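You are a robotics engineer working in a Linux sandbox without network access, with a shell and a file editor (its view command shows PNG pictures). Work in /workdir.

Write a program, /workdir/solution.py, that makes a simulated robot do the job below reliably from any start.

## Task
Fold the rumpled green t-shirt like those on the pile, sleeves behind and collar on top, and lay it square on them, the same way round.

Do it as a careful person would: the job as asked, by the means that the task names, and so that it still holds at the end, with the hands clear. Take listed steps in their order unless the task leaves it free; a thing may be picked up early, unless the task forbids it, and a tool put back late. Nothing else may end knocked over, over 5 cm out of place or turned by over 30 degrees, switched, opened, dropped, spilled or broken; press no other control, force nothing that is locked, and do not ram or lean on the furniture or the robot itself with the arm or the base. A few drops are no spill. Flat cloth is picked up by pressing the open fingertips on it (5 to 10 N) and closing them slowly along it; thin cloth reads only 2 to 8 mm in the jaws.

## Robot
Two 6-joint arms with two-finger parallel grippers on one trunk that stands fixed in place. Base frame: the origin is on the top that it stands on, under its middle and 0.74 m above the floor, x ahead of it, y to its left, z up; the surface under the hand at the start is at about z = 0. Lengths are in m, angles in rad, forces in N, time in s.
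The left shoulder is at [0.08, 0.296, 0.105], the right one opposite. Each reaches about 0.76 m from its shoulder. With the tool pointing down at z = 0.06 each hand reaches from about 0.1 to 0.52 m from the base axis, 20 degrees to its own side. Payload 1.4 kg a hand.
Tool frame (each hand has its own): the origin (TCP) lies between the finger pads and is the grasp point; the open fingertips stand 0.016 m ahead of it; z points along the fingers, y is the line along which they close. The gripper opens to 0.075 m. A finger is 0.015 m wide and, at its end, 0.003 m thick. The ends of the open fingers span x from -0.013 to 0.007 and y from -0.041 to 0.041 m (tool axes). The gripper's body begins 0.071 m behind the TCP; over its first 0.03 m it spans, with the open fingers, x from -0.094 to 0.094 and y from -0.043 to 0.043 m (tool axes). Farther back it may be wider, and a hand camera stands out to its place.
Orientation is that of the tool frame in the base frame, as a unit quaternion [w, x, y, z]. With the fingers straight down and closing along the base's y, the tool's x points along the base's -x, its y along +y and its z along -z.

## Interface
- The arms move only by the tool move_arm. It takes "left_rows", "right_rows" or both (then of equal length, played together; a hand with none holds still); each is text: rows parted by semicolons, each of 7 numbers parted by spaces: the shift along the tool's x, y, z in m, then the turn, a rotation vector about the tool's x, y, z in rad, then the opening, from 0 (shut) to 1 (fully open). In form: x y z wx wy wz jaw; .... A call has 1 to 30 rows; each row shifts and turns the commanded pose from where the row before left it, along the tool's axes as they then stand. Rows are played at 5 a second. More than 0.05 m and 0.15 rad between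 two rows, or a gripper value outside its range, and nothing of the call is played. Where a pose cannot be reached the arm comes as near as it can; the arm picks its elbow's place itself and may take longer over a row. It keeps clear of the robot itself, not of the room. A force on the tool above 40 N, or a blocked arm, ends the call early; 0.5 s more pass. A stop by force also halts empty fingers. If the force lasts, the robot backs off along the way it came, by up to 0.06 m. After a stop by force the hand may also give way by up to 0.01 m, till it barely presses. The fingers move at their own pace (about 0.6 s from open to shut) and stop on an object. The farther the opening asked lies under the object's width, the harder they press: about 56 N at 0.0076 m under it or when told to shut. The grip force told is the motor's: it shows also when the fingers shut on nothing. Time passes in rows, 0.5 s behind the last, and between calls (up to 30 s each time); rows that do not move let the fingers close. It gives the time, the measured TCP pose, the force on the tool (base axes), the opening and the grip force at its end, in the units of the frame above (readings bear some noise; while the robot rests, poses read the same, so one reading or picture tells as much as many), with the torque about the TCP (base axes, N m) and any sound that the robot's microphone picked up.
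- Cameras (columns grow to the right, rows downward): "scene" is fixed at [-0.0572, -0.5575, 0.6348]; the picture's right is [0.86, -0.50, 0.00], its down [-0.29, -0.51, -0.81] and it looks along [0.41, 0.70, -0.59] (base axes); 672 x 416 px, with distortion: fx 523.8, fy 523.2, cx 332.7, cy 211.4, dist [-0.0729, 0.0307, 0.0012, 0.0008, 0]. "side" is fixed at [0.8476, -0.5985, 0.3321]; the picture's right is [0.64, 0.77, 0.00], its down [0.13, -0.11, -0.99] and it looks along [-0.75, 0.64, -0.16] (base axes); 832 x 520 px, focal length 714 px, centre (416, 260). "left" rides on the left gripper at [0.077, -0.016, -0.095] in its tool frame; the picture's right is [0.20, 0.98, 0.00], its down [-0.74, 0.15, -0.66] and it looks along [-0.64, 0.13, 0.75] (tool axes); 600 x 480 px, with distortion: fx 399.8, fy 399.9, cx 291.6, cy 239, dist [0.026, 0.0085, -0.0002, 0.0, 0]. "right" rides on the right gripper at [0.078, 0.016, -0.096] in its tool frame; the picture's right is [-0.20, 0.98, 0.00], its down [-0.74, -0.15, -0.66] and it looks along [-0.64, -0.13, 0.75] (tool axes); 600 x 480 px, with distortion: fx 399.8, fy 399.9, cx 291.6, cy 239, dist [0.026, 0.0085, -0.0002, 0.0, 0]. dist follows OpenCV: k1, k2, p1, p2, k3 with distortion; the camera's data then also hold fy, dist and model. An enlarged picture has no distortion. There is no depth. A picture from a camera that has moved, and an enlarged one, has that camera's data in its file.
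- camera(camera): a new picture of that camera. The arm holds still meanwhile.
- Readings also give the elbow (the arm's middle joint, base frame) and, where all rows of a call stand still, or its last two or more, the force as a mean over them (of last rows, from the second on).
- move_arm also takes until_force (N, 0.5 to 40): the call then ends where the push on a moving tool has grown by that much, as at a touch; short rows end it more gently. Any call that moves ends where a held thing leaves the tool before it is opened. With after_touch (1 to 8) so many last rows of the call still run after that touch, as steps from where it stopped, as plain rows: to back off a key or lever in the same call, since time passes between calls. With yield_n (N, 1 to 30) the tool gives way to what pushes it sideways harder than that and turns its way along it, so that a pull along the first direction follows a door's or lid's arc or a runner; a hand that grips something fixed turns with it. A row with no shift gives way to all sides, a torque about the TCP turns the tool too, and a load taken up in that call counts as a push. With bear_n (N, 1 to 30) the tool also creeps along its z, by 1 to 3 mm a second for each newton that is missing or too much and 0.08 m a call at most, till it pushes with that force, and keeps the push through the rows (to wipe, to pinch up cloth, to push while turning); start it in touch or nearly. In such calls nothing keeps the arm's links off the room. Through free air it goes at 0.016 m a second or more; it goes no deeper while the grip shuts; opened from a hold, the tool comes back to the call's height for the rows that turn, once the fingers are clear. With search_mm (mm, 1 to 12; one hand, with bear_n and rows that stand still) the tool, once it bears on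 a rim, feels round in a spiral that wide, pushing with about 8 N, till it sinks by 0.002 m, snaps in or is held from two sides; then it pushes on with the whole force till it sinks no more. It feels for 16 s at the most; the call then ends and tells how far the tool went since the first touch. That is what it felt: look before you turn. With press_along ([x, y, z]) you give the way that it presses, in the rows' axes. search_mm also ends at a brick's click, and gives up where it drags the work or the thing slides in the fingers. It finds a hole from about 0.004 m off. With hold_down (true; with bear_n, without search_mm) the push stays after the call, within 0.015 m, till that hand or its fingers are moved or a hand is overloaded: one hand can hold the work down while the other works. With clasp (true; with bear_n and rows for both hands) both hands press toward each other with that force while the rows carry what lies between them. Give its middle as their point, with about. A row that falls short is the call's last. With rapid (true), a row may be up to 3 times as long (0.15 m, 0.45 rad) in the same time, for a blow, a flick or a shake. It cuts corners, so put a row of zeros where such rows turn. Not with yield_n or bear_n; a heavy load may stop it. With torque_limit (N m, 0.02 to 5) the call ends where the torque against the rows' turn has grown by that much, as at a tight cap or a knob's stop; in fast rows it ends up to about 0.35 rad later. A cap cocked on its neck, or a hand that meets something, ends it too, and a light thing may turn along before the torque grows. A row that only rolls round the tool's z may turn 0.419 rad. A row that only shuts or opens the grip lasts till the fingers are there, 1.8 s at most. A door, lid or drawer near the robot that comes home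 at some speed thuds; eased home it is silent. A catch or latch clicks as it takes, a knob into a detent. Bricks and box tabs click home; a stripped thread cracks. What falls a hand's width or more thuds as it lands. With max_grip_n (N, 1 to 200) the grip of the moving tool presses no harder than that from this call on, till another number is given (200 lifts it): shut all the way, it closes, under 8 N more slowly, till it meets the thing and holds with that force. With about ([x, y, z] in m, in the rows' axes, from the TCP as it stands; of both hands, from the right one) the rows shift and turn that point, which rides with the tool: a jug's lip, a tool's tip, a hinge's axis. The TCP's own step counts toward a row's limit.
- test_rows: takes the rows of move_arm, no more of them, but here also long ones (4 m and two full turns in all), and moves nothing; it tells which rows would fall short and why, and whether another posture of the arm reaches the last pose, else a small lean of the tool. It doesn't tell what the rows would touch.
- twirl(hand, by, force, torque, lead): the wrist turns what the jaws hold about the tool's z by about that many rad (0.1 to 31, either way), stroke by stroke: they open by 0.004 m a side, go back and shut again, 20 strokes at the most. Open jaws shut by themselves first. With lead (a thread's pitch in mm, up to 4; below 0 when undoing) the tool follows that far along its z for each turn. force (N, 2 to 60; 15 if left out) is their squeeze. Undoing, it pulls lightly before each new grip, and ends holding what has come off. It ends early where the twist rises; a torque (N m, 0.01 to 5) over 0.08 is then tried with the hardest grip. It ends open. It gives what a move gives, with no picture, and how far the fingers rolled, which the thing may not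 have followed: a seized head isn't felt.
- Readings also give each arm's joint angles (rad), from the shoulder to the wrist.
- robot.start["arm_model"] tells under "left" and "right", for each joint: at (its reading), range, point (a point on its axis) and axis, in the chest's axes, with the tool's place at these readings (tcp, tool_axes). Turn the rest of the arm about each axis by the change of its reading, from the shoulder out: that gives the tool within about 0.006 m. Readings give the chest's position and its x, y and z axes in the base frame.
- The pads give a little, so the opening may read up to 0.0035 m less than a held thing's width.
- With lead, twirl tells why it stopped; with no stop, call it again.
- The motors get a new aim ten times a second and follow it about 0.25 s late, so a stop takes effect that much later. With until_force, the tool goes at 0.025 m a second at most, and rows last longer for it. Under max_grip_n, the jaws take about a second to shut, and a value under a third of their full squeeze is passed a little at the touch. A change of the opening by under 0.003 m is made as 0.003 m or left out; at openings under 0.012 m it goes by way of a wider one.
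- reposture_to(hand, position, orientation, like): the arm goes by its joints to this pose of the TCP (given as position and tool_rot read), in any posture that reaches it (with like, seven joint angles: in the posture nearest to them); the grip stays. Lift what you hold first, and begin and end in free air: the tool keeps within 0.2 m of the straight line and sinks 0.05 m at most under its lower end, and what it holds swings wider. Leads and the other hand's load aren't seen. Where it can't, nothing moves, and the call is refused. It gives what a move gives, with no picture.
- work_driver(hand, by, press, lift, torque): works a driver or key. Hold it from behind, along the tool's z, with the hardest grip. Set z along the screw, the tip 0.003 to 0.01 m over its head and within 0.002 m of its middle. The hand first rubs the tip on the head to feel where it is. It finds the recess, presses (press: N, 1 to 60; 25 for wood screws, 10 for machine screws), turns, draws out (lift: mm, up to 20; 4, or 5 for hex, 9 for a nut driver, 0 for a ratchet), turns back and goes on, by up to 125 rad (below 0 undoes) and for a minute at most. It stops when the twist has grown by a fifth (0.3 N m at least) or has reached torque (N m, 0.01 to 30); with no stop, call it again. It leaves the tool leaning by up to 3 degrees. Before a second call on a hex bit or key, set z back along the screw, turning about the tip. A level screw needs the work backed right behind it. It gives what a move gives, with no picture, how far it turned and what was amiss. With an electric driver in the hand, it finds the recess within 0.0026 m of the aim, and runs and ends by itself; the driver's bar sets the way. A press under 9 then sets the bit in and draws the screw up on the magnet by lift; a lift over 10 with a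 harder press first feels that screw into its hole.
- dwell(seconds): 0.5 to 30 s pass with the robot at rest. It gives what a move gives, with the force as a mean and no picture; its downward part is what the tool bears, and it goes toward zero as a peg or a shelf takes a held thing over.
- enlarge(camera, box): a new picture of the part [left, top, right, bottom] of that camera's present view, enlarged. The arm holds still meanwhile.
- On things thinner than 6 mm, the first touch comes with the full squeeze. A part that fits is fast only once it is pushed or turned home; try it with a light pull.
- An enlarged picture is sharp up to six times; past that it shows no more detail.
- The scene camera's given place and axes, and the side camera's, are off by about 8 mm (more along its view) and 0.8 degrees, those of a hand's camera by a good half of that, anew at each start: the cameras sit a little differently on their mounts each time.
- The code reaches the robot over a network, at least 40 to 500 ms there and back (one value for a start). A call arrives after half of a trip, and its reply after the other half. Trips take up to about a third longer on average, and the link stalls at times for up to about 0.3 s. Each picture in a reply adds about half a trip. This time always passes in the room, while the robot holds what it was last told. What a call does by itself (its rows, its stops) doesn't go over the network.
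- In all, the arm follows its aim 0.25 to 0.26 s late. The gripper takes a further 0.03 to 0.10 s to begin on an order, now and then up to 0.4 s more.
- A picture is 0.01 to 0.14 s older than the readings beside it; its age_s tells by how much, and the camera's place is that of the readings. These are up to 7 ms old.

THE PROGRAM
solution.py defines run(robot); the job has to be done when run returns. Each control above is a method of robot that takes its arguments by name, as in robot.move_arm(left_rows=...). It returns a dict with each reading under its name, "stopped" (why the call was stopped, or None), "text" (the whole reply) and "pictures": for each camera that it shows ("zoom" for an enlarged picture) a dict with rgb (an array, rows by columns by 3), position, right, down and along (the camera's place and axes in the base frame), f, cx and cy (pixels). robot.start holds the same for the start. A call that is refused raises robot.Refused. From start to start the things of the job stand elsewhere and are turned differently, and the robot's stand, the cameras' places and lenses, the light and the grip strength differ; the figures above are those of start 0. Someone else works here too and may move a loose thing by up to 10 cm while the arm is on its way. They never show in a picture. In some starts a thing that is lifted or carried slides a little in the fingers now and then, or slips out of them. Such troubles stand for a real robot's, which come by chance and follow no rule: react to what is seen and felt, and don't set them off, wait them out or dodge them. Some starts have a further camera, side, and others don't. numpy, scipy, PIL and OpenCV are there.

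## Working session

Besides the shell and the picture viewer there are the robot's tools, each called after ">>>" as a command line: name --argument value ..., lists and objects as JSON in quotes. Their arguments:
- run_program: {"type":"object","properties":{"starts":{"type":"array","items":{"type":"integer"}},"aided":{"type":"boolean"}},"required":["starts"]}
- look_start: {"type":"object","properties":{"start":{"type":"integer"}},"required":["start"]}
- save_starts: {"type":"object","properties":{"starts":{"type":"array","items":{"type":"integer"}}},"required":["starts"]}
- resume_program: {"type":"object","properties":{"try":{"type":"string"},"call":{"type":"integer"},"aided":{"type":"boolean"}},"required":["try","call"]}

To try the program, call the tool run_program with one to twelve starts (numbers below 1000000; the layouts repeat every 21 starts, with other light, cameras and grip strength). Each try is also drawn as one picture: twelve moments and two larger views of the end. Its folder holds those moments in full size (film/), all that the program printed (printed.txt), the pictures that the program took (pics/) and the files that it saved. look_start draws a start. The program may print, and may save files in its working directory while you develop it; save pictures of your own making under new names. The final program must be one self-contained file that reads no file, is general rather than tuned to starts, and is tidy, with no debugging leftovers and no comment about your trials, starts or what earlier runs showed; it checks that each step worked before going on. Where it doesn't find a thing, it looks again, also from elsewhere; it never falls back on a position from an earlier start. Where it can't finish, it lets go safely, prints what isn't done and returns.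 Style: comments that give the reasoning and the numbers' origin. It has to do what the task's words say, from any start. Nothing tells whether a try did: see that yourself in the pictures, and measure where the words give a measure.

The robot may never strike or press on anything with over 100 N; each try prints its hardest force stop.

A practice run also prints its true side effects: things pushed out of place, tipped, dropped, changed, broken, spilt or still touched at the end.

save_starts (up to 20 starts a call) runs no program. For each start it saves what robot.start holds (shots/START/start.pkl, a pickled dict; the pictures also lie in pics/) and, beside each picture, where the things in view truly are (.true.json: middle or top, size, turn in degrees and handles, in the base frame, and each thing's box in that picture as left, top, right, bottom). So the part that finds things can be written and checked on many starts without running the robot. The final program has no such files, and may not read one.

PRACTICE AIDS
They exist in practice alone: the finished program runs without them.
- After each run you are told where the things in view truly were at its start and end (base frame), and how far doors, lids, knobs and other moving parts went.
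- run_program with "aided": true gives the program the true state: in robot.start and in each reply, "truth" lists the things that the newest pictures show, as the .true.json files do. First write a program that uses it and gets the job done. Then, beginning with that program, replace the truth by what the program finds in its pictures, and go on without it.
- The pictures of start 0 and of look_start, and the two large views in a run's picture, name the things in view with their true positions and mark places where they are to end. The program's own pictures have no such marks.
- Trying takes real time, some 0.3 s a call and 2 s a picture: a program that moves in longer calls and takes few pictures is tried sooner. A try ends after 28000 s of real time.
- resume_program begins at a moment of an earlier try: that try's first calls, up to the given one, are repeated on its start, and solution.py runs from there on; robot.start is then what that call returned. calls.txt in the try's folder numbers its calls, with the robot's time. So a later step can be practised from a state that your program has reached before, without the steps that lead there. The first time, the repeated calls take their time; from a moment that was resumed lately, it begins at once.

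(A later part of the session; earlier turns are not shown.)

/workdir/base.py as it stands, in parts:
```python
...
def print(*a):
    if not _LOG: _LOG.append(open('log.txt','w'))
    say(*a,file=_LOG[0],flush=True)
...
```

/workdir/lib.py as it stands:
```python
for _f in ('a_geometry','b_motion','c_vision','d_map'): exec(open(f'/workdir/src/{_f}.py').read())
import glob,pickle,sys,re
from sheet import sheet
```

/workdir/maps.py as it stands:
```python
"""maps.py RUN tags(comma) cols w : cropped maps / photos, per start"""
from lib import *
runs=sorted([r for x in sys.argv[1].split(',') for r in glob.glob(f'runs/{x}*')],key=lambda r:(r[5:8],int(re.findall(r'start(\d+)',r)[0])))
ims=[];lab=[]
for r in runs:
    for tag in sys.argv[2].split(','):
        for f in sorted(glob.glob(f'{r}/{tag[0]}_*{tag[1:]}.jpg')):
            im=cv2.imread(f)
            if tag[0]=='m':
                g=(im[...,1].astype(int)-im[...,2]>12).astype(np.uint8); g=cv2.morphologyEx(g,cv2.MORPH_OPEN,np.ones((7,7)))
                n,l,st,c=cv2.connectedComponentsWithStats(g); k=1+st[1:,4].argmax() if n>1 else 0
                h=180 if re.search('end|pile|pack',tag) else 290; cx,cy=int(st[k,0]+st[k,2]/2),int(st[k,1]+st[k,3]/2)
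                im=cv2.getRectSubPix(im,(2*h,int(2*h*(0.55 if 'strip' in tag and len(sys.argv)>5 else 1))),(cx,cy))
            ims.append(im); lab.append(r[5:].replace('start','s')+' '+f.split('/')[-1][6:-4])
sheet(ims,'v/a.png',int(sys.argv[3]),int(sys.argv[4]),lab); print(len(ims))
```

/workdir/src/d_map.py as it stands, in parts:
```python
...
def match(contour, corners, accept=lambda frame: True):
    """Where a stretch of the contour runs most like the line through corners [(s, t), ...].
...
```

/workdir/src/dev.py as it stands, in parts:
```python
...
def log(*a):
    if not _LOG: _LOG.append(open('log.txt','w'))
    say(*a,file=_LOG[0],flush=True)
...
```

```bash
cd /workdir; for s in 0 1 4 16; do echo == $s; sed -n '/flat \[/,/pile \[/p' runs/028_start$s/log.txt | cut -c1-220; done; python maps.py 028 mflat,mhalf 5 380
```

```text
== 0
flat [ 0.2811077  -0.16175491  0.        ] 78.22425064942169 0.0056069307046624885 0.4082089361388348
    flat c [[168, 227, 23], [131, -137, 2], [450, -186, 2], [513, 181, 10]] own [[131, -137, 2], [450, -186, 2], [528, 109, 1], [160, 197, 1]] neck [359, 258, 2] open 0.96 top 0.039
[56] 2s t=115.2 n=16   | l [198  69 105] F[1 0 1] g75.1/0 | r [452  11 100] F[ 0  0 -1] g74.5/0
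[57] 1s t=116.5 n=3   | l [195  68  19] F[-1  0  2] g29.7/0 | r [453  15  16] F[-5 -5 -1] g30.0/0
[58] 6s t=117.9 n=4 {'bear_n': 8}  | l [195  67   9] F[0 0 7] g29.4/0
[59] 8s t=119.4 n=4 {'bear_n': 8}  | l [195  66   9] F[0 1 9] g29.4/0
[60] 8s t=120.9 n=4 {'bear_n': 8}  | r [457  18   9] F[1 1 4] g30.0/0
[61] 9s t=122.3 n=4 {'bear_n': 8}  | r [456  18   7] F[2 2 7] g30.0/0
   again right [3. 4. 0.]
[62] 5s t=123.2 n=1   | r [454  17  12] F[4 3 0] g30.0/0
[63] 5s t=124.1 n=1   | r [449  14  29] F[-6 -5 -2] g30.0/0
[64] 7s t=125.6 n=4 {'bear_n': 8}  | r [450  14  19] F[0 1 2] g30.0/0
[65] 7s t=127.0 n=4 {'bear_n': 8}  | r [451  14   8] F[1 1 4] g30.0/0
[66] 7s t=128.5 n=4 {'bear_n': 8}  | r [451  14   7] F[3 2 8] g30.0/0
   pinch miss {'left': array([ 1., -2.,  9.]), 'right': array([-2., -1.,  7.])}
[67] 10s t=130.0 n=1   | l [199  61   9] F[-1  0  6] g1.9/56 | r [451  14   6] F[0 0 2] g0.0/42
[68] 7s t=130.8 n=1   | l [195  71  31] F[ 0  1 -2] g1.9/56 | r [449  11  14] F[ 3  2 -2] g0.0/42
[69] 18s t=133.8 n=11   | l [240 219 214] F[-1 -1 -1] g1.9/56 | r [499 148 231] F[ 0 -1  1] g0.0/43
[70] 19s t=137.3 n=14   | l [201  96  15] F[-1  5  1] g1.9/56 | r [462  20   4] F[2 3 0] g0.0/43
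[71] 6s t=138.4 n=1   | l [201  95  16] F[1 1 2] g18.6/0 | r [463  26   9] F[5 3 1] g18.9/0
[72] 4s t=140.3 n=6   | l [199  75 114] F[ 1 -4  2] g18.9/0 | r [455  -1 110] F[6 3 1] g18.9/0
[73] 2s t=143.8 n=14   | l [256 304 295] F[ 2 -2 -1] g18.9/0 | r [ 504 -361  271] F[ 1  0 -1] g18.9/0
pile [ 0.49044201 -0.32660225  0.        ] 41.98722839355469 0.21183884143829346 0.18106645345687866 0.024040027242618847
== 1
flat [ 0.28457075 -0.16772958  0.        ] 79.15771114967629 0.0010342523353019494 0.408250277024532
    flat c [[171, 218, 1], [129, -142, 2], [446, -203, 9], [521, 149, 7]] own [[129, -142, 2], [446, -203, 9], [527, 88, 8], [207, 186, 1]] neck [374, 244, 2] open 0.93 top 0.039
[55] 3s t=109.2 n=15   | l [194  61 103] F[1 2 1] g75.0/0 | r [453   8 102] F[-5 -5 -3] g75.0/0
[56] 2s t=110.4 n=3   | l [195  60  16] F[-1  1  1] g29.9/0 | r [454  13  18] F[-7 -6 -1] g30.6/0
[57] 6s t=111.8 n=4 {'bear_n': 8}  | l [195  59   7] F[0 0 5] g29.8/0
[58] 9s t=113.2 n=4 {'bear_n': 8}  | l [195  59   7] F[0 0 9] g29.8/0
[59] 7s t=114.5 n=4 {'bear_n': 8}  | r [457  15   9] F[0 0 4] g30.6/0
[60] 7s t=115.9 n=4 {'bear_n': 8}  | r [457  15   9] F[2 1 7] g30.6/0
   again right [3. 4. 0.]
[61] 5s t=116.7 n=1   | r [456  14  14] F[7 5 1] g30.6/0
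[62] 7s t=117.8 n=1   | r [449   8  28] F[-7 -5 -2] g30.6/0
[63] 9s t=119.1 n=4 {'bear_n': 8}  | r [450  10  16] F[3 2 2] g30.6/0
[64] 9s t=120.5 n=4 {'bear_n': 8}  | r [450  10   8] F[2 1 5] g30.6/0
[65] 11s t=122.0 n=4 {'bear_n': 8}  | r [451  10   8] F[3 2 7] g30.6/0
   pinch miss {'left': array([ 1., -2.,  7.]), 'right': array([-3., -1.,  8.])}
[66] 28s t=127.6 n=1   | l [197  55   6] F[-1  0  8] g3.5/20 | r [451  11   5] F[1 0 4] g0.0/42
[67] 11s t=128.4 n=1   | l [194  65  25] F[-1  0 -2] g3.4/20 | r [448   9  17] F[6 4 1] g0.0/43
[68] 36s t=131.2 n=11   | l [242 220 216] F[ 0 -1  1] g3.4/19 | r [499 148 227] F[-2  0  1] g0.0/42
[69] 39s t=134.6 n=14   | l [200  98  19] F[0 5 1] g3.2/18 | r [462  22   5] F[ 6  4 -1] g0.0/42
[70] 31s t=140.2 n=1   | l [201  97  18] F[1 0 1] g19.0/0 | r [464  27  10] F[3 2 1] g18.9/0
[71] 7s t=141.9 n=6   | l [198  76 113] F[ 0 -1 -1] g19.2/0 | r [457  -4 113] F[6 2 3] g19.0/0
[72] 3s t=145.3 n=14   | l [256 302 297] F[ 1 -2 -2] g19.2/0 | r [ 512 -330  268] F[ 6 -4  4] g19.0/0
pile [ 0.49976408 -0.30102253  0.        ] 46.0416145324707 0.21240544319152832 0.18011528253555298 0.02131153542227028
== 4
flat [ 0.27868288 -0.17083818  0.        ] 78.73832429221336 0.002188276406257155 0.41893736067642195
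    flat c [[139, 231, 10], [100, -136, 2], [417, -199, 2], [476, 176, 4]] own [[100, -136, 2], [417, -199, 2], [491, 73, 17], [173, 206, 1]] neck [346, 249, 2] open 0.95 top 0.035
[55] 3s t=110.3 n=15   | l [190  58 107] F[1 0 2] g75.1/0 | r [444   8 100] F[-5 -3 -1] g74.4/0
[56] 1s t=111.5 n=3   | l [189  58  16] F[0 0 2] g30.0/0 | r [454  11  22] F[-6 -4  0] g30.3/0
[57] 3s t=112.3 n=1   | l [190  58  15] F[-1  0  2] g30.0/0 | r [450   8  10] F[4 4 2] g30.3/0
[58] 4s t=113.2 n=1   | l [190  58  15] F[-1  1  1] g30.0/0 | r [448   7  10] F[ 1  0 -1] g30.3/0
[59] 7s t=114.6 n=4 {'bear_n': 8}  | l [190  57  10] F[-1  0 10] g30.0/0
[60] 7s t=116.0 n=4 {'bear_n': 8}  | l [190  57  10] F[-1 -1 10] g29.6/0
[61] 8s t=117.4 n=4 {'bear_n': 8}  | r [448   7   9] F[3 2 3] g30.3/0
   pinch miss {'left': array([ 0., -2., 10.]), 'right': array([-0., -0.,  9.])}
[62] 28s t=123.0 n=1   | l [192  50   9] F[-1  0  6] g0.0/2 | r [448   7   8] F[2 1 2] g0.0/42
[63] 4s t=123.8 n=1   | l [187  63  29] F[ 0  0 -1] g0.0/0 | r [445   4  25] F[-2 -1 -2] g0.0/42
[64] 2s t=126.7 n=11   | l [246 216 219] F[-1 -1  1] g0.0/0 | r [500 148 229] F[-3 -3 -1] g0.0/43
[65] 4s t=130.1 n=14   | l [199  95  13] F[0 4 0] g0.0/0 | r [462  23   7] F[4 3 1] g0.0/42
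[66] 7s t=131.1 n=1   | l [199  98  15] F[1 0 2] g18.9/0 | r [463  27  13] F[4 2 1] g18.9/0
[67] 8s t=133.0 n=6   | l [197  75 114] F[-1  1 -1] g18.9/0 | r [456  -3 107] F[ 3  1 -1] g18.9/0
[68] 2s t=136.4 n=14   | l [258 303 297] F[ 1 -1 -3] g18.9/0 | r [ 564 -375  242] F[ 4 -1  3] g18.9/0
[70] 1s t=137.7 n=2   | l [254 302 296] F[0 0 0] g18.9/0 | r [ 551 -363  245] F[ 5 -3  4] g18.9/0
pile [ 0.56705219 -0.33028954  0.        ] 133.8982925415039 0.17959915101528168 0.17894652485847473 0.01910001403176634
== 16
flat [ 0.2864352  -0.17085353  0.        ] 80.12989066070553 0.0012697299485887419 0.40984198397375304
    flat c [[148, 223, 6], [110, -137, 2], [425, -199, 10], [499, 171, 9]] own [[110, -137, 2], [425, -199, 10], [528, 93, 1], [176, 188, 1]] neck [357, 247, 2] open 0.94 top 0.036
[56] 2s t=127.4 n=15   | l [195  57 108] F[1 0 2] g74.9/0 | r [446   5 101] F[-6 -5 -2] g74.9/0
[57] 2s t=128.8 n=3   | l [192  57  16] F[ 2 -1  1] g30.4/0 | r [455  11  15] F[-6 -5 -1] g29.6/0
[58] 5s t=129.9 n=1   | l [192  57  15] F[0 0 2] g30.4/0 | r [454  13  15] F[-3 -3  0] g29.6/0
[59] 12s t=132.0 n=4 {'bear_n': 8}  | l [193  55   7] F[1 0 8] g30.4/0
[60] 7s t=133.7 n=4 {'bear_n': 8}  | l [193  55   7] F[0 1 9] g30.4/0
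[61] 8s t=135.3 n=4 {'bear_n': 8}  | r [458  15   7] F[3 2 2] g29.6/0
[62] 9s t=137.0 n=4 {'bear_n': 8}  | r [457  16   6] F[4 2 7] g29.6/0
   again right [5. 4. 0.]
[63] 6s t=138.0 n=1   | r [452  14  11] F[ 3  2 -1] g29.6/0
[64] 5s t=139.1 n=1   | r [450   9  30] F[-7 -5 -2] g29.6/0
[65] 8s t=140.7 n=4 {'bear_n': 8}  | r [449   9  18] F[1 0 1] g29.6/0
[66] 8s t=142.3 n=4 {'bear_n': 8}  | r [450  10   6] F[2 1 4] g29.6/0
[67] 9s t=144.0 n=4 {'bear_n': 8}  | r [450  10   6] F[5 2 8] g29.6/0
   pinch miss {'left': array([ 1., -2.,  7.]), 'right': array([-2., -2.,  6.])}
[68] 38s t=149.8 n=1   | l [195  52   7] F[ 0 -1  7] g2.3/6 | r [450  10   3] F[2 0 5] g0.0/40
[69] 9s t=151.5 n=1  stopped in row 1 (left hand): the held thing left the tool; the commanded pose is now the  | l [191  61  27] F[0 0 0] g0.0/41 | r [449   9  11] F[0 0 0] g0.0/41
    trouble c [[144, 217, 6], [115, -135, 2], [437, -185, 10], [498, 174, 9]] own [[115, -135, 2], [437, -185, 10], [529, 92, 1], [175, 185, 1]] neck [353, 248, 2] open 0.92 top 0.036
15
```

View /workdir/v/a.png

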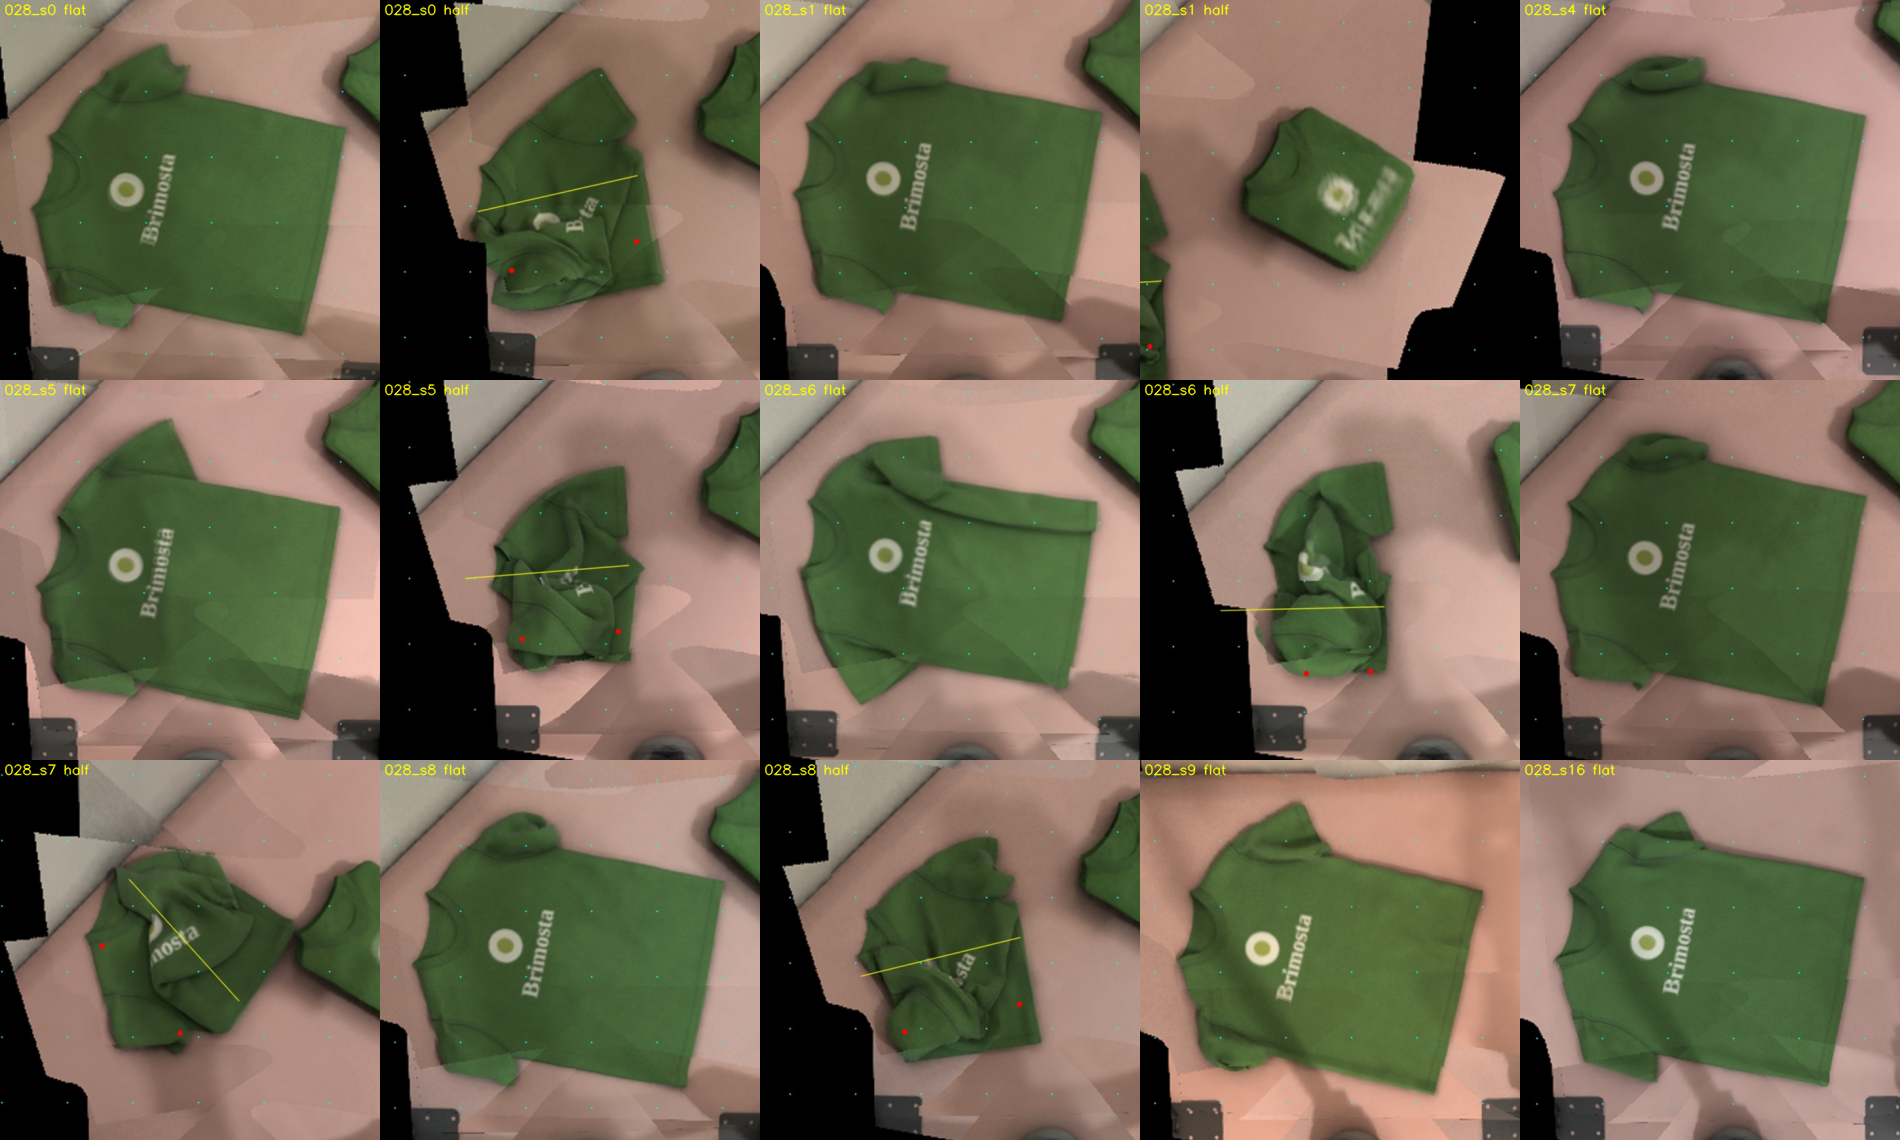

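```bash
cd /workdir && ls runs/028_start1 runs/028_start1/pics | head -40; sed -n 60,72p runs/028_start1/calls.txt | cut -c1-400; grep -h "n=1 " runs/02[568]*/log.txt | awk '{print $3}' | head -3; python - <<'EOF'
import glob,re
for f in sorted(glob.glob('/workdir/runs/02[5-8]*/log.txt')):
    last=0
    for l in open(f):
        m=re.match(r'\[(\d+)\] \S+ t=([\d.]+) n=(\d+)',l)
        if m:
            t=float(m[2]); 
            if m[3]=='1' and t-last>3.5 and 'bear' not in l: print(f[14:26],round(t-last,1),l.strip()[:170])
            last=t
EOF
```

```text
runs/028_start1:
calls.txt
film
film.png
log.txt
m_054_flat.jpg
m_073_pile.jpg
m_085_pile.jpg
m_092_half.jpg
p_095_scene_trouble.jpg
pics
printed.txt
solution.py
state_54.pkl
state_92.pkl

runs/028_start1/pics:
000_left.json
000_left.png
000_right.json
000_right.png
000_scene.json
000_scene.png
000_side.json
000_side.png
004_left.json
004_left.png
006_left.json
006_left.png
008_left.json
008_left.png
011_left.json
011_left.png
013_left.json
013_left.png
016_left.json
016_left.png
018_left.json
018_left.png
022_right.json
60 115.9 s move_arm
61 116.7 s move_arm
62 117.8 s move_arm
63 119.1 s move_arm
64 120.5 s move_arm
65 122.0 s move_arm
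66 127.6 s move_arm
67 128.4 s move_arm
68 131.2 s move_arm
69 134.6 s move_arm
70 140.2 s move_arm
71 141.9 s move_arm
72 145.3 s move_arm
t=75.3
t=76.2
t=89.2
025_start0/l 5.7 [44] 30s t=89.2 n=1   | l [296 171   8] F[0 0 9] g3.5/10 | r [402 -13   5] F[1 1 7] g4.1/13
025_start0/l 5.7 [67] 25s t=139.6 n=1   | l [477 213   4] F[ 0 -2  8] g2.4/56 | r [ 400 -157    3] F[0 0 6] g3.2/23
025_start0/l 5.7 [90] 24s t=185.4 n=1   | l [534 146   5] F[-2  0  4] g3.5/16 | r [ 439 -142    0] F[0 0 6] g3.5/13
025_start0/l 5.7 [116] 35s t=231.9 n=1   | l [360 -91  28] F[-2  1  1] g22.1/0 | r [245 -79  32] F[1 2 0] g23.0/0
025_start3/l 5.9 [46] 27s t=101.2 n=1   | l [416  32   4] F[0 0 6] g2.2/9 | r [ 321 -159    6] F[0 0 8] g2.6/14
025_start3/l 5.9 [92] 27s t=203.0 n=1   | l [469 163   6] F[-1  0  6] g3.3/58 | r [ 390 -143    1] F[0 0 7] g0.4/2
025_start3/l 5.9 [95] 29s t=212.8 n=1   | l [370 168  27] F[ 2 -1  0] g19.2/0 | r [ 430 -140   24] F[2 1 0] g18.9/0
025_start3/l 5.8 [113] 34s t=252.5 n=1   | l [405 222   2] F[0 1 8] g2.6/58 | r [261 227  11] F[0 0 6] g4.1/18
025_start4/l 5.6 [45] 28s t=86.3 n=1   | l [337 172   5] F[-1  0  7] g3.0/15 | r [400 -31   7] F[-2 -1  4] g4.1/19
025_start4/l 5.5 [67] 20s t=134.3 n=1   | l [470 209   4] F[-2  1  6] g2.6/60 | r [ 401 -167    5] F[1 1 6] g3.3/14
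025_start4/l 5.7 [71] 16s t=149.6 n=1   | l [238 230  24] F[0 0 1] g18.5/0 | r [ 226 -151   17] F[1 0 1] g18.9/0
025_start4/l 5.6 [90] 24s t=183.5 n=1   | l [538 143   5] F[1 0 7] g3.3/20 | r [ 445 -139    4] F[-1 -1  4] g3.0/13
025_start4/l 5.6 [110] 32s t=219.9 n=1   | l [366 211   6] F[-1 -1  9] g4.8/60 | r [269 225  16] F[ 0 -2  3] g3.3/14
025_start9/l 5.8 [44] 29s t=96.1 n=1   | l [370 -21   3] F[0 0 5] g2.4/14 | r [ 308 -214    3] F[ 0 -1  8] g3.4/10
025_start9/l 5.9 [68] 24s t=150.6 n=1   | l [464 189   0] F[ 1 -1  6] g3.4/14 | r [ 382 -153    1] F[0 0 7] g3.1/6
025_start9/l 5.8 [72] 19s t=167.0 n=1   | l [236 217  22] F[ 1 -1  0] g19.2/0 | r [ 225 -135   18] F[1 0 1] g19.0/0
025_start9/l 5.8 [91] 29s t=204.2 n=1   | l [524 145   0] F[-1  0  7] g3.6/14 | r [ 409 -139    3] F[2 0 6] g3.4/11
025_start9/l 6.1 [116] 39s t=256.4 n=1   | l [351 -81  29] F[0 0 1] g22.1/0 | r [241 -71  30] F[2 2 0] g23.0/0
026_start0/l 5.7 [42] 46s t=86.3 n=1   | l [295 171   7] F[-1  0  8] g3.5/10 | r [401 -14   5] F[1 1 7] g1.9/56
026_start0/l 5.7 [64] 40s t=137.0 n=1   | l [448 205   6] F[-3  1  5] g3.5/21 | r [ 375 -163    3] F[0 1 8] g3.5/11
026_start0/l 5.7 [96] 42s t=193.8 n=1   | l [453 105   9] F[-1  0  6] g4.6/16 | r [ 428 -139    5] F[2 1 8] g2.2/26
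026_start1/l 5.6 [45] 51s t=83.8 n=1   | l [249 221   4] F[0 0 9] g3.4/13 | r [381  58   7] F[-1 -2  3] g2.9/20
026_start1/l 5.6 [67] 35s t=132.1 n=1   | l [451 201   4] F[-2  0  6] g3.0/24 | r [ 379 -167    4] F[-1  0  6] g3.4/13
026_start1/l 5.6 [95] 27s t=180.5 n=1   | l [454 157   4] F[ 1 -1  7] g2.9/12 | r [ 429 -139    6] F[0 0 7] g1.0/55
026_start1/l 5.5 [117] 39s t=216.3 n=1   | l [422 167   2] F[1 0 8] g3.8/15 | r [246 215  16] F[ 0 -1  3] g4.2/14
026_start1/l 5.6 [123] 39s t=229.1 n=1   | l [ 408 -154   37] F[1 0 1] g22.7/0 | r [ 236 -146   40] F[-1  0  1] g22.1/0
026_start1/l 5.6 [154] 53s t=278.4 n=1   | l [ 468 -207   78] F[-4  3  0] g26.6/0 | r [ 586 -350   81] F[-4  0  0] g26.7/0
026_start10/ 5.7 [46] 50s t=93.8 n=1   | l [432 124   4] F[-1  0  7] g3.2/23 | r [397 -81   5] F[ 0 -1  6] g2.2/6
026_start10/ 5.7 [69] 46s t=145.6 n=1   | l [444 193   5] F[0 0 5] g3.1/13 | r [ 357 -181    3] F[1 2 9] g3.6/16
026_start10/ 5.7 [102] 33s t=205.2 n=1   | l [485 104   7] F[-1  0  5] g2.4/29 | r [ 428 -149    4] F[ 0 -1  8] g2.2/22
026_start10/ 5.8 [125] 51s t=246.8 n=1   | l [355 198   5] F[-2  2  8] g3.6/21 | r [238 214  13] F[1 0 2] g3.9/15
026_start10/ 6.6 [131] 59s t=261.5 n=1   | l [ 358 -161   36] F[ 0 -1 -1] g22.4/0 | r [ 242 -166   37] F[1 1 1] g22.8/0
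026_start10/ 6.2 [160] 33s t=315.8 n=1   | l [ 340 -353   81] F[ 0 -2  0] g26.7/0 | r [ 336 -501   74] F[-2  1  0] g26.4/0
026_start12/ 5.9 [44] 43s t=98.9 n=1   | l [220  94   8] F[0 0 9] g3.4/24 | r [377 -39   6] F[-1  0  7] g2.6/11
026_start12/ 5.9 [66] 42s t=153.6 n=1   | l [453 197   7] F[-2  0  6] g2.9/21 | r [ 370 -177    3] F[0 0 8] g3.4/8
026_start12/ 6.0 [70] 29s t=169.9 n=1   | l [226 211  20] F[ 2 -1  0] g18.4/0 | r [ 232 -168   20] F[1 1 0] g18.9/0
026_start12/ 5.9 [102] 33s t=229.4 n=1   | l [347 138  44] F[ 1 -1  0] g26.1/0 | r [ 379 -150   30] F[ 1  0 -1] g26.4/0
026_start12/ 5.9 [122] 42s t=268.9 n=1   | l [340 207   7] F[-1  0  8] g2.6/53 | r [234 212  14] F[0 1 2] g3.8/13
026_start12/ 5.9 [128] 63s t=284.0 n=1   | l [ 356 -160   34] F[-2  4  0] g22.6/0 | r [ 252 -166   38] F[0 1 0] g22.7/0
026_start12/ 5.8 [149] 54s t=327.1 n=1   | l [ 402 -175   13] F[0 0 6] g3.5/19 | r [ 261 -157    9] F[-2  1 18] g3.5/12
026_start13/ 5.6 [46] 63s t=86.4 n=1   | l [250  97   8] F[0 0 8] g3.6/18 | r [387 -61   6] F[-2 -1  8] g2.2/15
026_start13/ 5.6 [68] 45s t=134.5 n=1   | l [444 189   7] F[-1  0  7] g3.2/22 | r [ 371 -168    4] F[2 2 7] g2.9/12
026_start13/ 5.6 [72] 29s t=149.6 n=1   | l [225 205  21] F[0 0 1] g19.1/0 | r [ 234 -159   20] F[ 1 -1  1] g18.7/0
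026_start13/ 5.6 [92] 29s t=184.7 n=1   | l [360 120  49] F[0 1 0] g26.6/0 | r [ 375 -141   30] F[2 0 0] g25.9/0
026_start13/ 5.6 [116] 42s t=228.2 n=1   | l [380 161   7] F[-1  0  8] g3.6/14 | r [246 214  16] F[-1 -1  2] g3.6/58
026_start16/ 5.9 [46] 49s t=101.5 n=1   | l [450  49   3] F[0 0 6] g3.9/15 | r [ 353 -131    5] F[-1  2  8] g2.7/6
026_start16/ 5.8 [68] 34s t=157.3 n=1   | l [441 191   4] F[ 0 -1  5] g3.5/12 | r [ 360 -169    2] F[-2  1  9] g2.3/10
026_start16/ 5.8 [72] 26s t=173.4 n=1   | l [224 209  20] F[ 2 -1  1] g19.1/0 | r [ 237 -159   19] F[1 0 1] g19.1/0
026_start16/ 5.8 [117] 41s t=256.2 n=1   | l [382 189   3] F[-1  0  8] g3.5/18 | r [233 221  10] F[0 2 4] g3.9/21
026_start5/l 5.7 [44] 39s t=91.2 n=1   | l [248 146   5] F[0 0 8] g3.5/22 | r [390 -10   5] F[-1 -1  6] g3.8/18
026_start5/l 5.7 [68] 39s t=145.4 n=1   | l [459 196   6] F[-1 -1  4] g3.2/23 | r [ 382 -166    3] F[2 0 8] g3.5/13
026_start5/l 5.7 [72] 32s t=161.0 n=1   | l [227 209  19] F[1 1 2] g18.9/0 | r [ 232 -160   19] F[0 0 0] g19.2/0
026_start5/l 5.7 [94] 40s t=201.3 n=1   | l [498 130   7] F[-2  0  6] g3.5/10 | r [ 431 -146    5] F[0 1 7] g2.9/58
026_start5/l 5.7 [116] 44s t=241.0 n=1   | l [341 215   9] F[ 0 -1  1] g2.9/13 | r [244 210  13] F[1 3 4] g3.8/58
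026_start5/l 5.7 [122] 72s t=255.1 n=1   | l [ 345 -167   35] F[-3  4  1] g22.7/0 | r [ 251 -168   38] F[1 1 1] g22.7/0
026_start6/l 5.8 [43] 66s t=96.7 n=1   | l [345 175   5] F[-2  0  7] g2.9/10 | r [448 -10   6] F[-1 -1  3] g2.9/54
026_start6/l 5.9 [65] 40s t=150.8 n=1   | l [465 190   6] F[-2  0  6] g2.9/23 | r [ 382 -169    5] F[0 0 6] g3.7/14
026_start6/l 5.8 [114] 49s t=245.2 n=1   | l [362 189   6] F[0 0 9] g4.5/19 | r [246 223  20] F[0 0 3] g0.1/1
026_start7/l 5.8 [46] 51s t=95.0 n=1   | l [322 169   7] F[0 1 8] g2.4/8 | r [384 -33   6] F[-1  1  7] g2.4/17
026_start7/l 5.7 [69] 38s t=148.6 n=1   | l [464 185   7] F[-1  2  4] g3.5/12 | r [ 382 -178    4] F[1 1 7] g1.8/51
026_start7/l 5.8 [73] 26s t=164.4 n=1   | l [225 212  22] F[1 0 0] g19.2/0 | r [ 233 -164   24] F[0 0 1] g18.5/0
026_start7/l 5.8 [99] 37s t=214.1 n=1   | l [303 136  46] F[ 2 -2  0] g26.6/0 | r [ 323 -119   26] F[1 1 0] g25.9/0
026_start7/l 5.7 [124] 50s t=258.4 n=1   | l [ 366 -138   30] F[0 0 0] g22.0/0 | r [ 266 -145   37] F[1 1 1] g22.7/0
026_start7/l 5.8 [143] 81s t=296.0 n=1   | l [ 387 -149   10] F[-1  2  4] g3.5/11 | r [ 256 -139   16] F[0 0 5] g5.9/28
026_start7/l 5.8 [154] 45s t=319.5 n=1   | l [ 483 -188   84] F[-2  2  0] g26.2/0 | r [ 592 -282   78] F[-2 -1  0] g26.6/0
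026_start8/l 5.5 [43] 39s t=81.8 n=1   | l [236 121   7] F[0 1 8] g4.1/17 | r [389 -26   5] F[0 0 7] g2.4/8
026_start8/l 5.5 [65] 38s t=129.0 n=1   | l [446 197   6] F[-2  1  6] g3.1/15 | r [ 369 -169    2] F[-1  0  6] g3.6/10
026_start8/l 6.0 [126] 57s t=231.5 n=1   | l [ 368 -144   33] F[0 0 1] g22.3/0 | r [ 254 -145   25] F[0 1 0] g22.8/0
026_start8/l 5.6 [146] 93s t=266.7 n=1   | l [ 385 -173   16] F[-1  2  7] g8.2/55 | r [ 242 -122   12] F[-1  1  9] g7.7/29
028_start0/l 5.7 [42] 162s t=82.7 n=1   | l [296 171   7] F[0 0 7] g3.5/9 | r [399 -15   5] F[0 0 6] g4.3/14
028_start1/l 5.6 [41] 81s t=78.7 n=1   | l [248 220   4] F[-1  0  8] g3.8/16 | r [381  58   7] F[2 2 5] g3.4/40
028_start1/l 5.6 [66] 28s t=127.6 n=1   | l [197  55   6] F[-1  0  8] g3.5/20 | r [451  11   5] F[1 0 4] g0.0/42
028_start1/l 5.6 [70] 31s t=140.2 n=1   | l [201  97  18] F[1 0 1] g19.0/0 | r [464  27  10] F[3 2 1] g18.9/0
028_start10/ 5.7 [42] 84s t=85.0 n=1   | l [432 124   3] F[0 0 8] g1.9/14 | r [397 -83   5] F[2 1 7] g0.0/42
028_start16/ 5.8 [42] 100s t=92.5 n=1   | l [452  54   2] F[-1  1  5] g3.9/16 | r [ 350 -132    5] F[-1  0  8] g3.1/20
028_start16/ 5.8 [68] 38s t=149.8 n=1   | l [195  52   7] F[ 0 -1  7] g2.3/6 | r [450  10   3] F[2 0 5] g0.0/40
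028_start4/l 5.6 [41] 93s t=78.8 n=1   | l [339 173   6] F[ 0 -1  8] g3.0/16 | r [401 -34   7] F[1 1 6] g4.1/19
028_start4/l 5.6 [62] 28s t=123.0 n=1   | l [192  50   9] F[-1  0  6] g0.0/2 | r [448   7   8] F[2 1 2] g0.0/42
028_start5/l 5.8 [42] 82s t=86.3 n=1   | l [247 145   5] F[-1  0  9] g3.8/14 | r [392 -10   6] F[0 0 8] g2.2/9
028_start5/l 5.7 [64] 37s t=134.8 n=1   | l [175  59   6] F[-1  2  8] g3.8/20 | r [433  15   6] F[0 0 3] g0.0/0
028_start5/l 5.7 [104] 69s t=207.1 n=1   | l [214 225   6] F[0 0 8] g6.4/46 | r [221  89   9] F[-2 -1  6] g3.2/18
028_start6/l 5.8 [41] 103s t=90.1 n=1   | l [344 174   5] F[0 0 9] g2.4/7 | r [450 -13   6] F[-3 -1  4] g2.9/54
028_start7/l 5.8 [41] 87s t=85.8 n=1   | l [319 170   7] F[0 1 8] g3.5/13 | r [383 -35   6] F[-1 -1  6] g3.2/51
028_start7/l 5.9 [62] 41s t=133.6 n=1   | l [194  54  10] F[ 0 -2  6] g0.7/1 | r [454  11   7] F[0 1 5] g1.8/51
028_start8/l 5.5 [42] 135s t=77.1 n=1   | l [235 121   7] F[ 0 -1 10] g3.8/17 | r [391 -24   4] F[1 0 6] g2.9/56
028_start8/l 5.6 [68] 29s t=127.0 n=1   | l [197  52   8] F[0 1 7] g2.4/8 | r [453  10   4] F[ 0 -1  4] g0.0/42
028_start8/l 5.7 [113] 30s t=202.9 n=1   | l [419 -56  68] F[ 2 -1  0] g22.8/0 | r [ 315 -204   63] F[1 0 1] g22.3/0
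028_start9/l 5.8 [42] 99s t=87.5 n=1   | l [375 -21   6] F[ 0 -2  7] g2.6/17 | r [ 309 -215    3] F[0 0 8] g3.6/12
028_start9/l 5.7 [67] 29s t=141.9 n=1   | l [188  65   8] F[ 0 -1  8] g2.9/16 | r [440  12   4] F[1 1 5] g0.0/38
```

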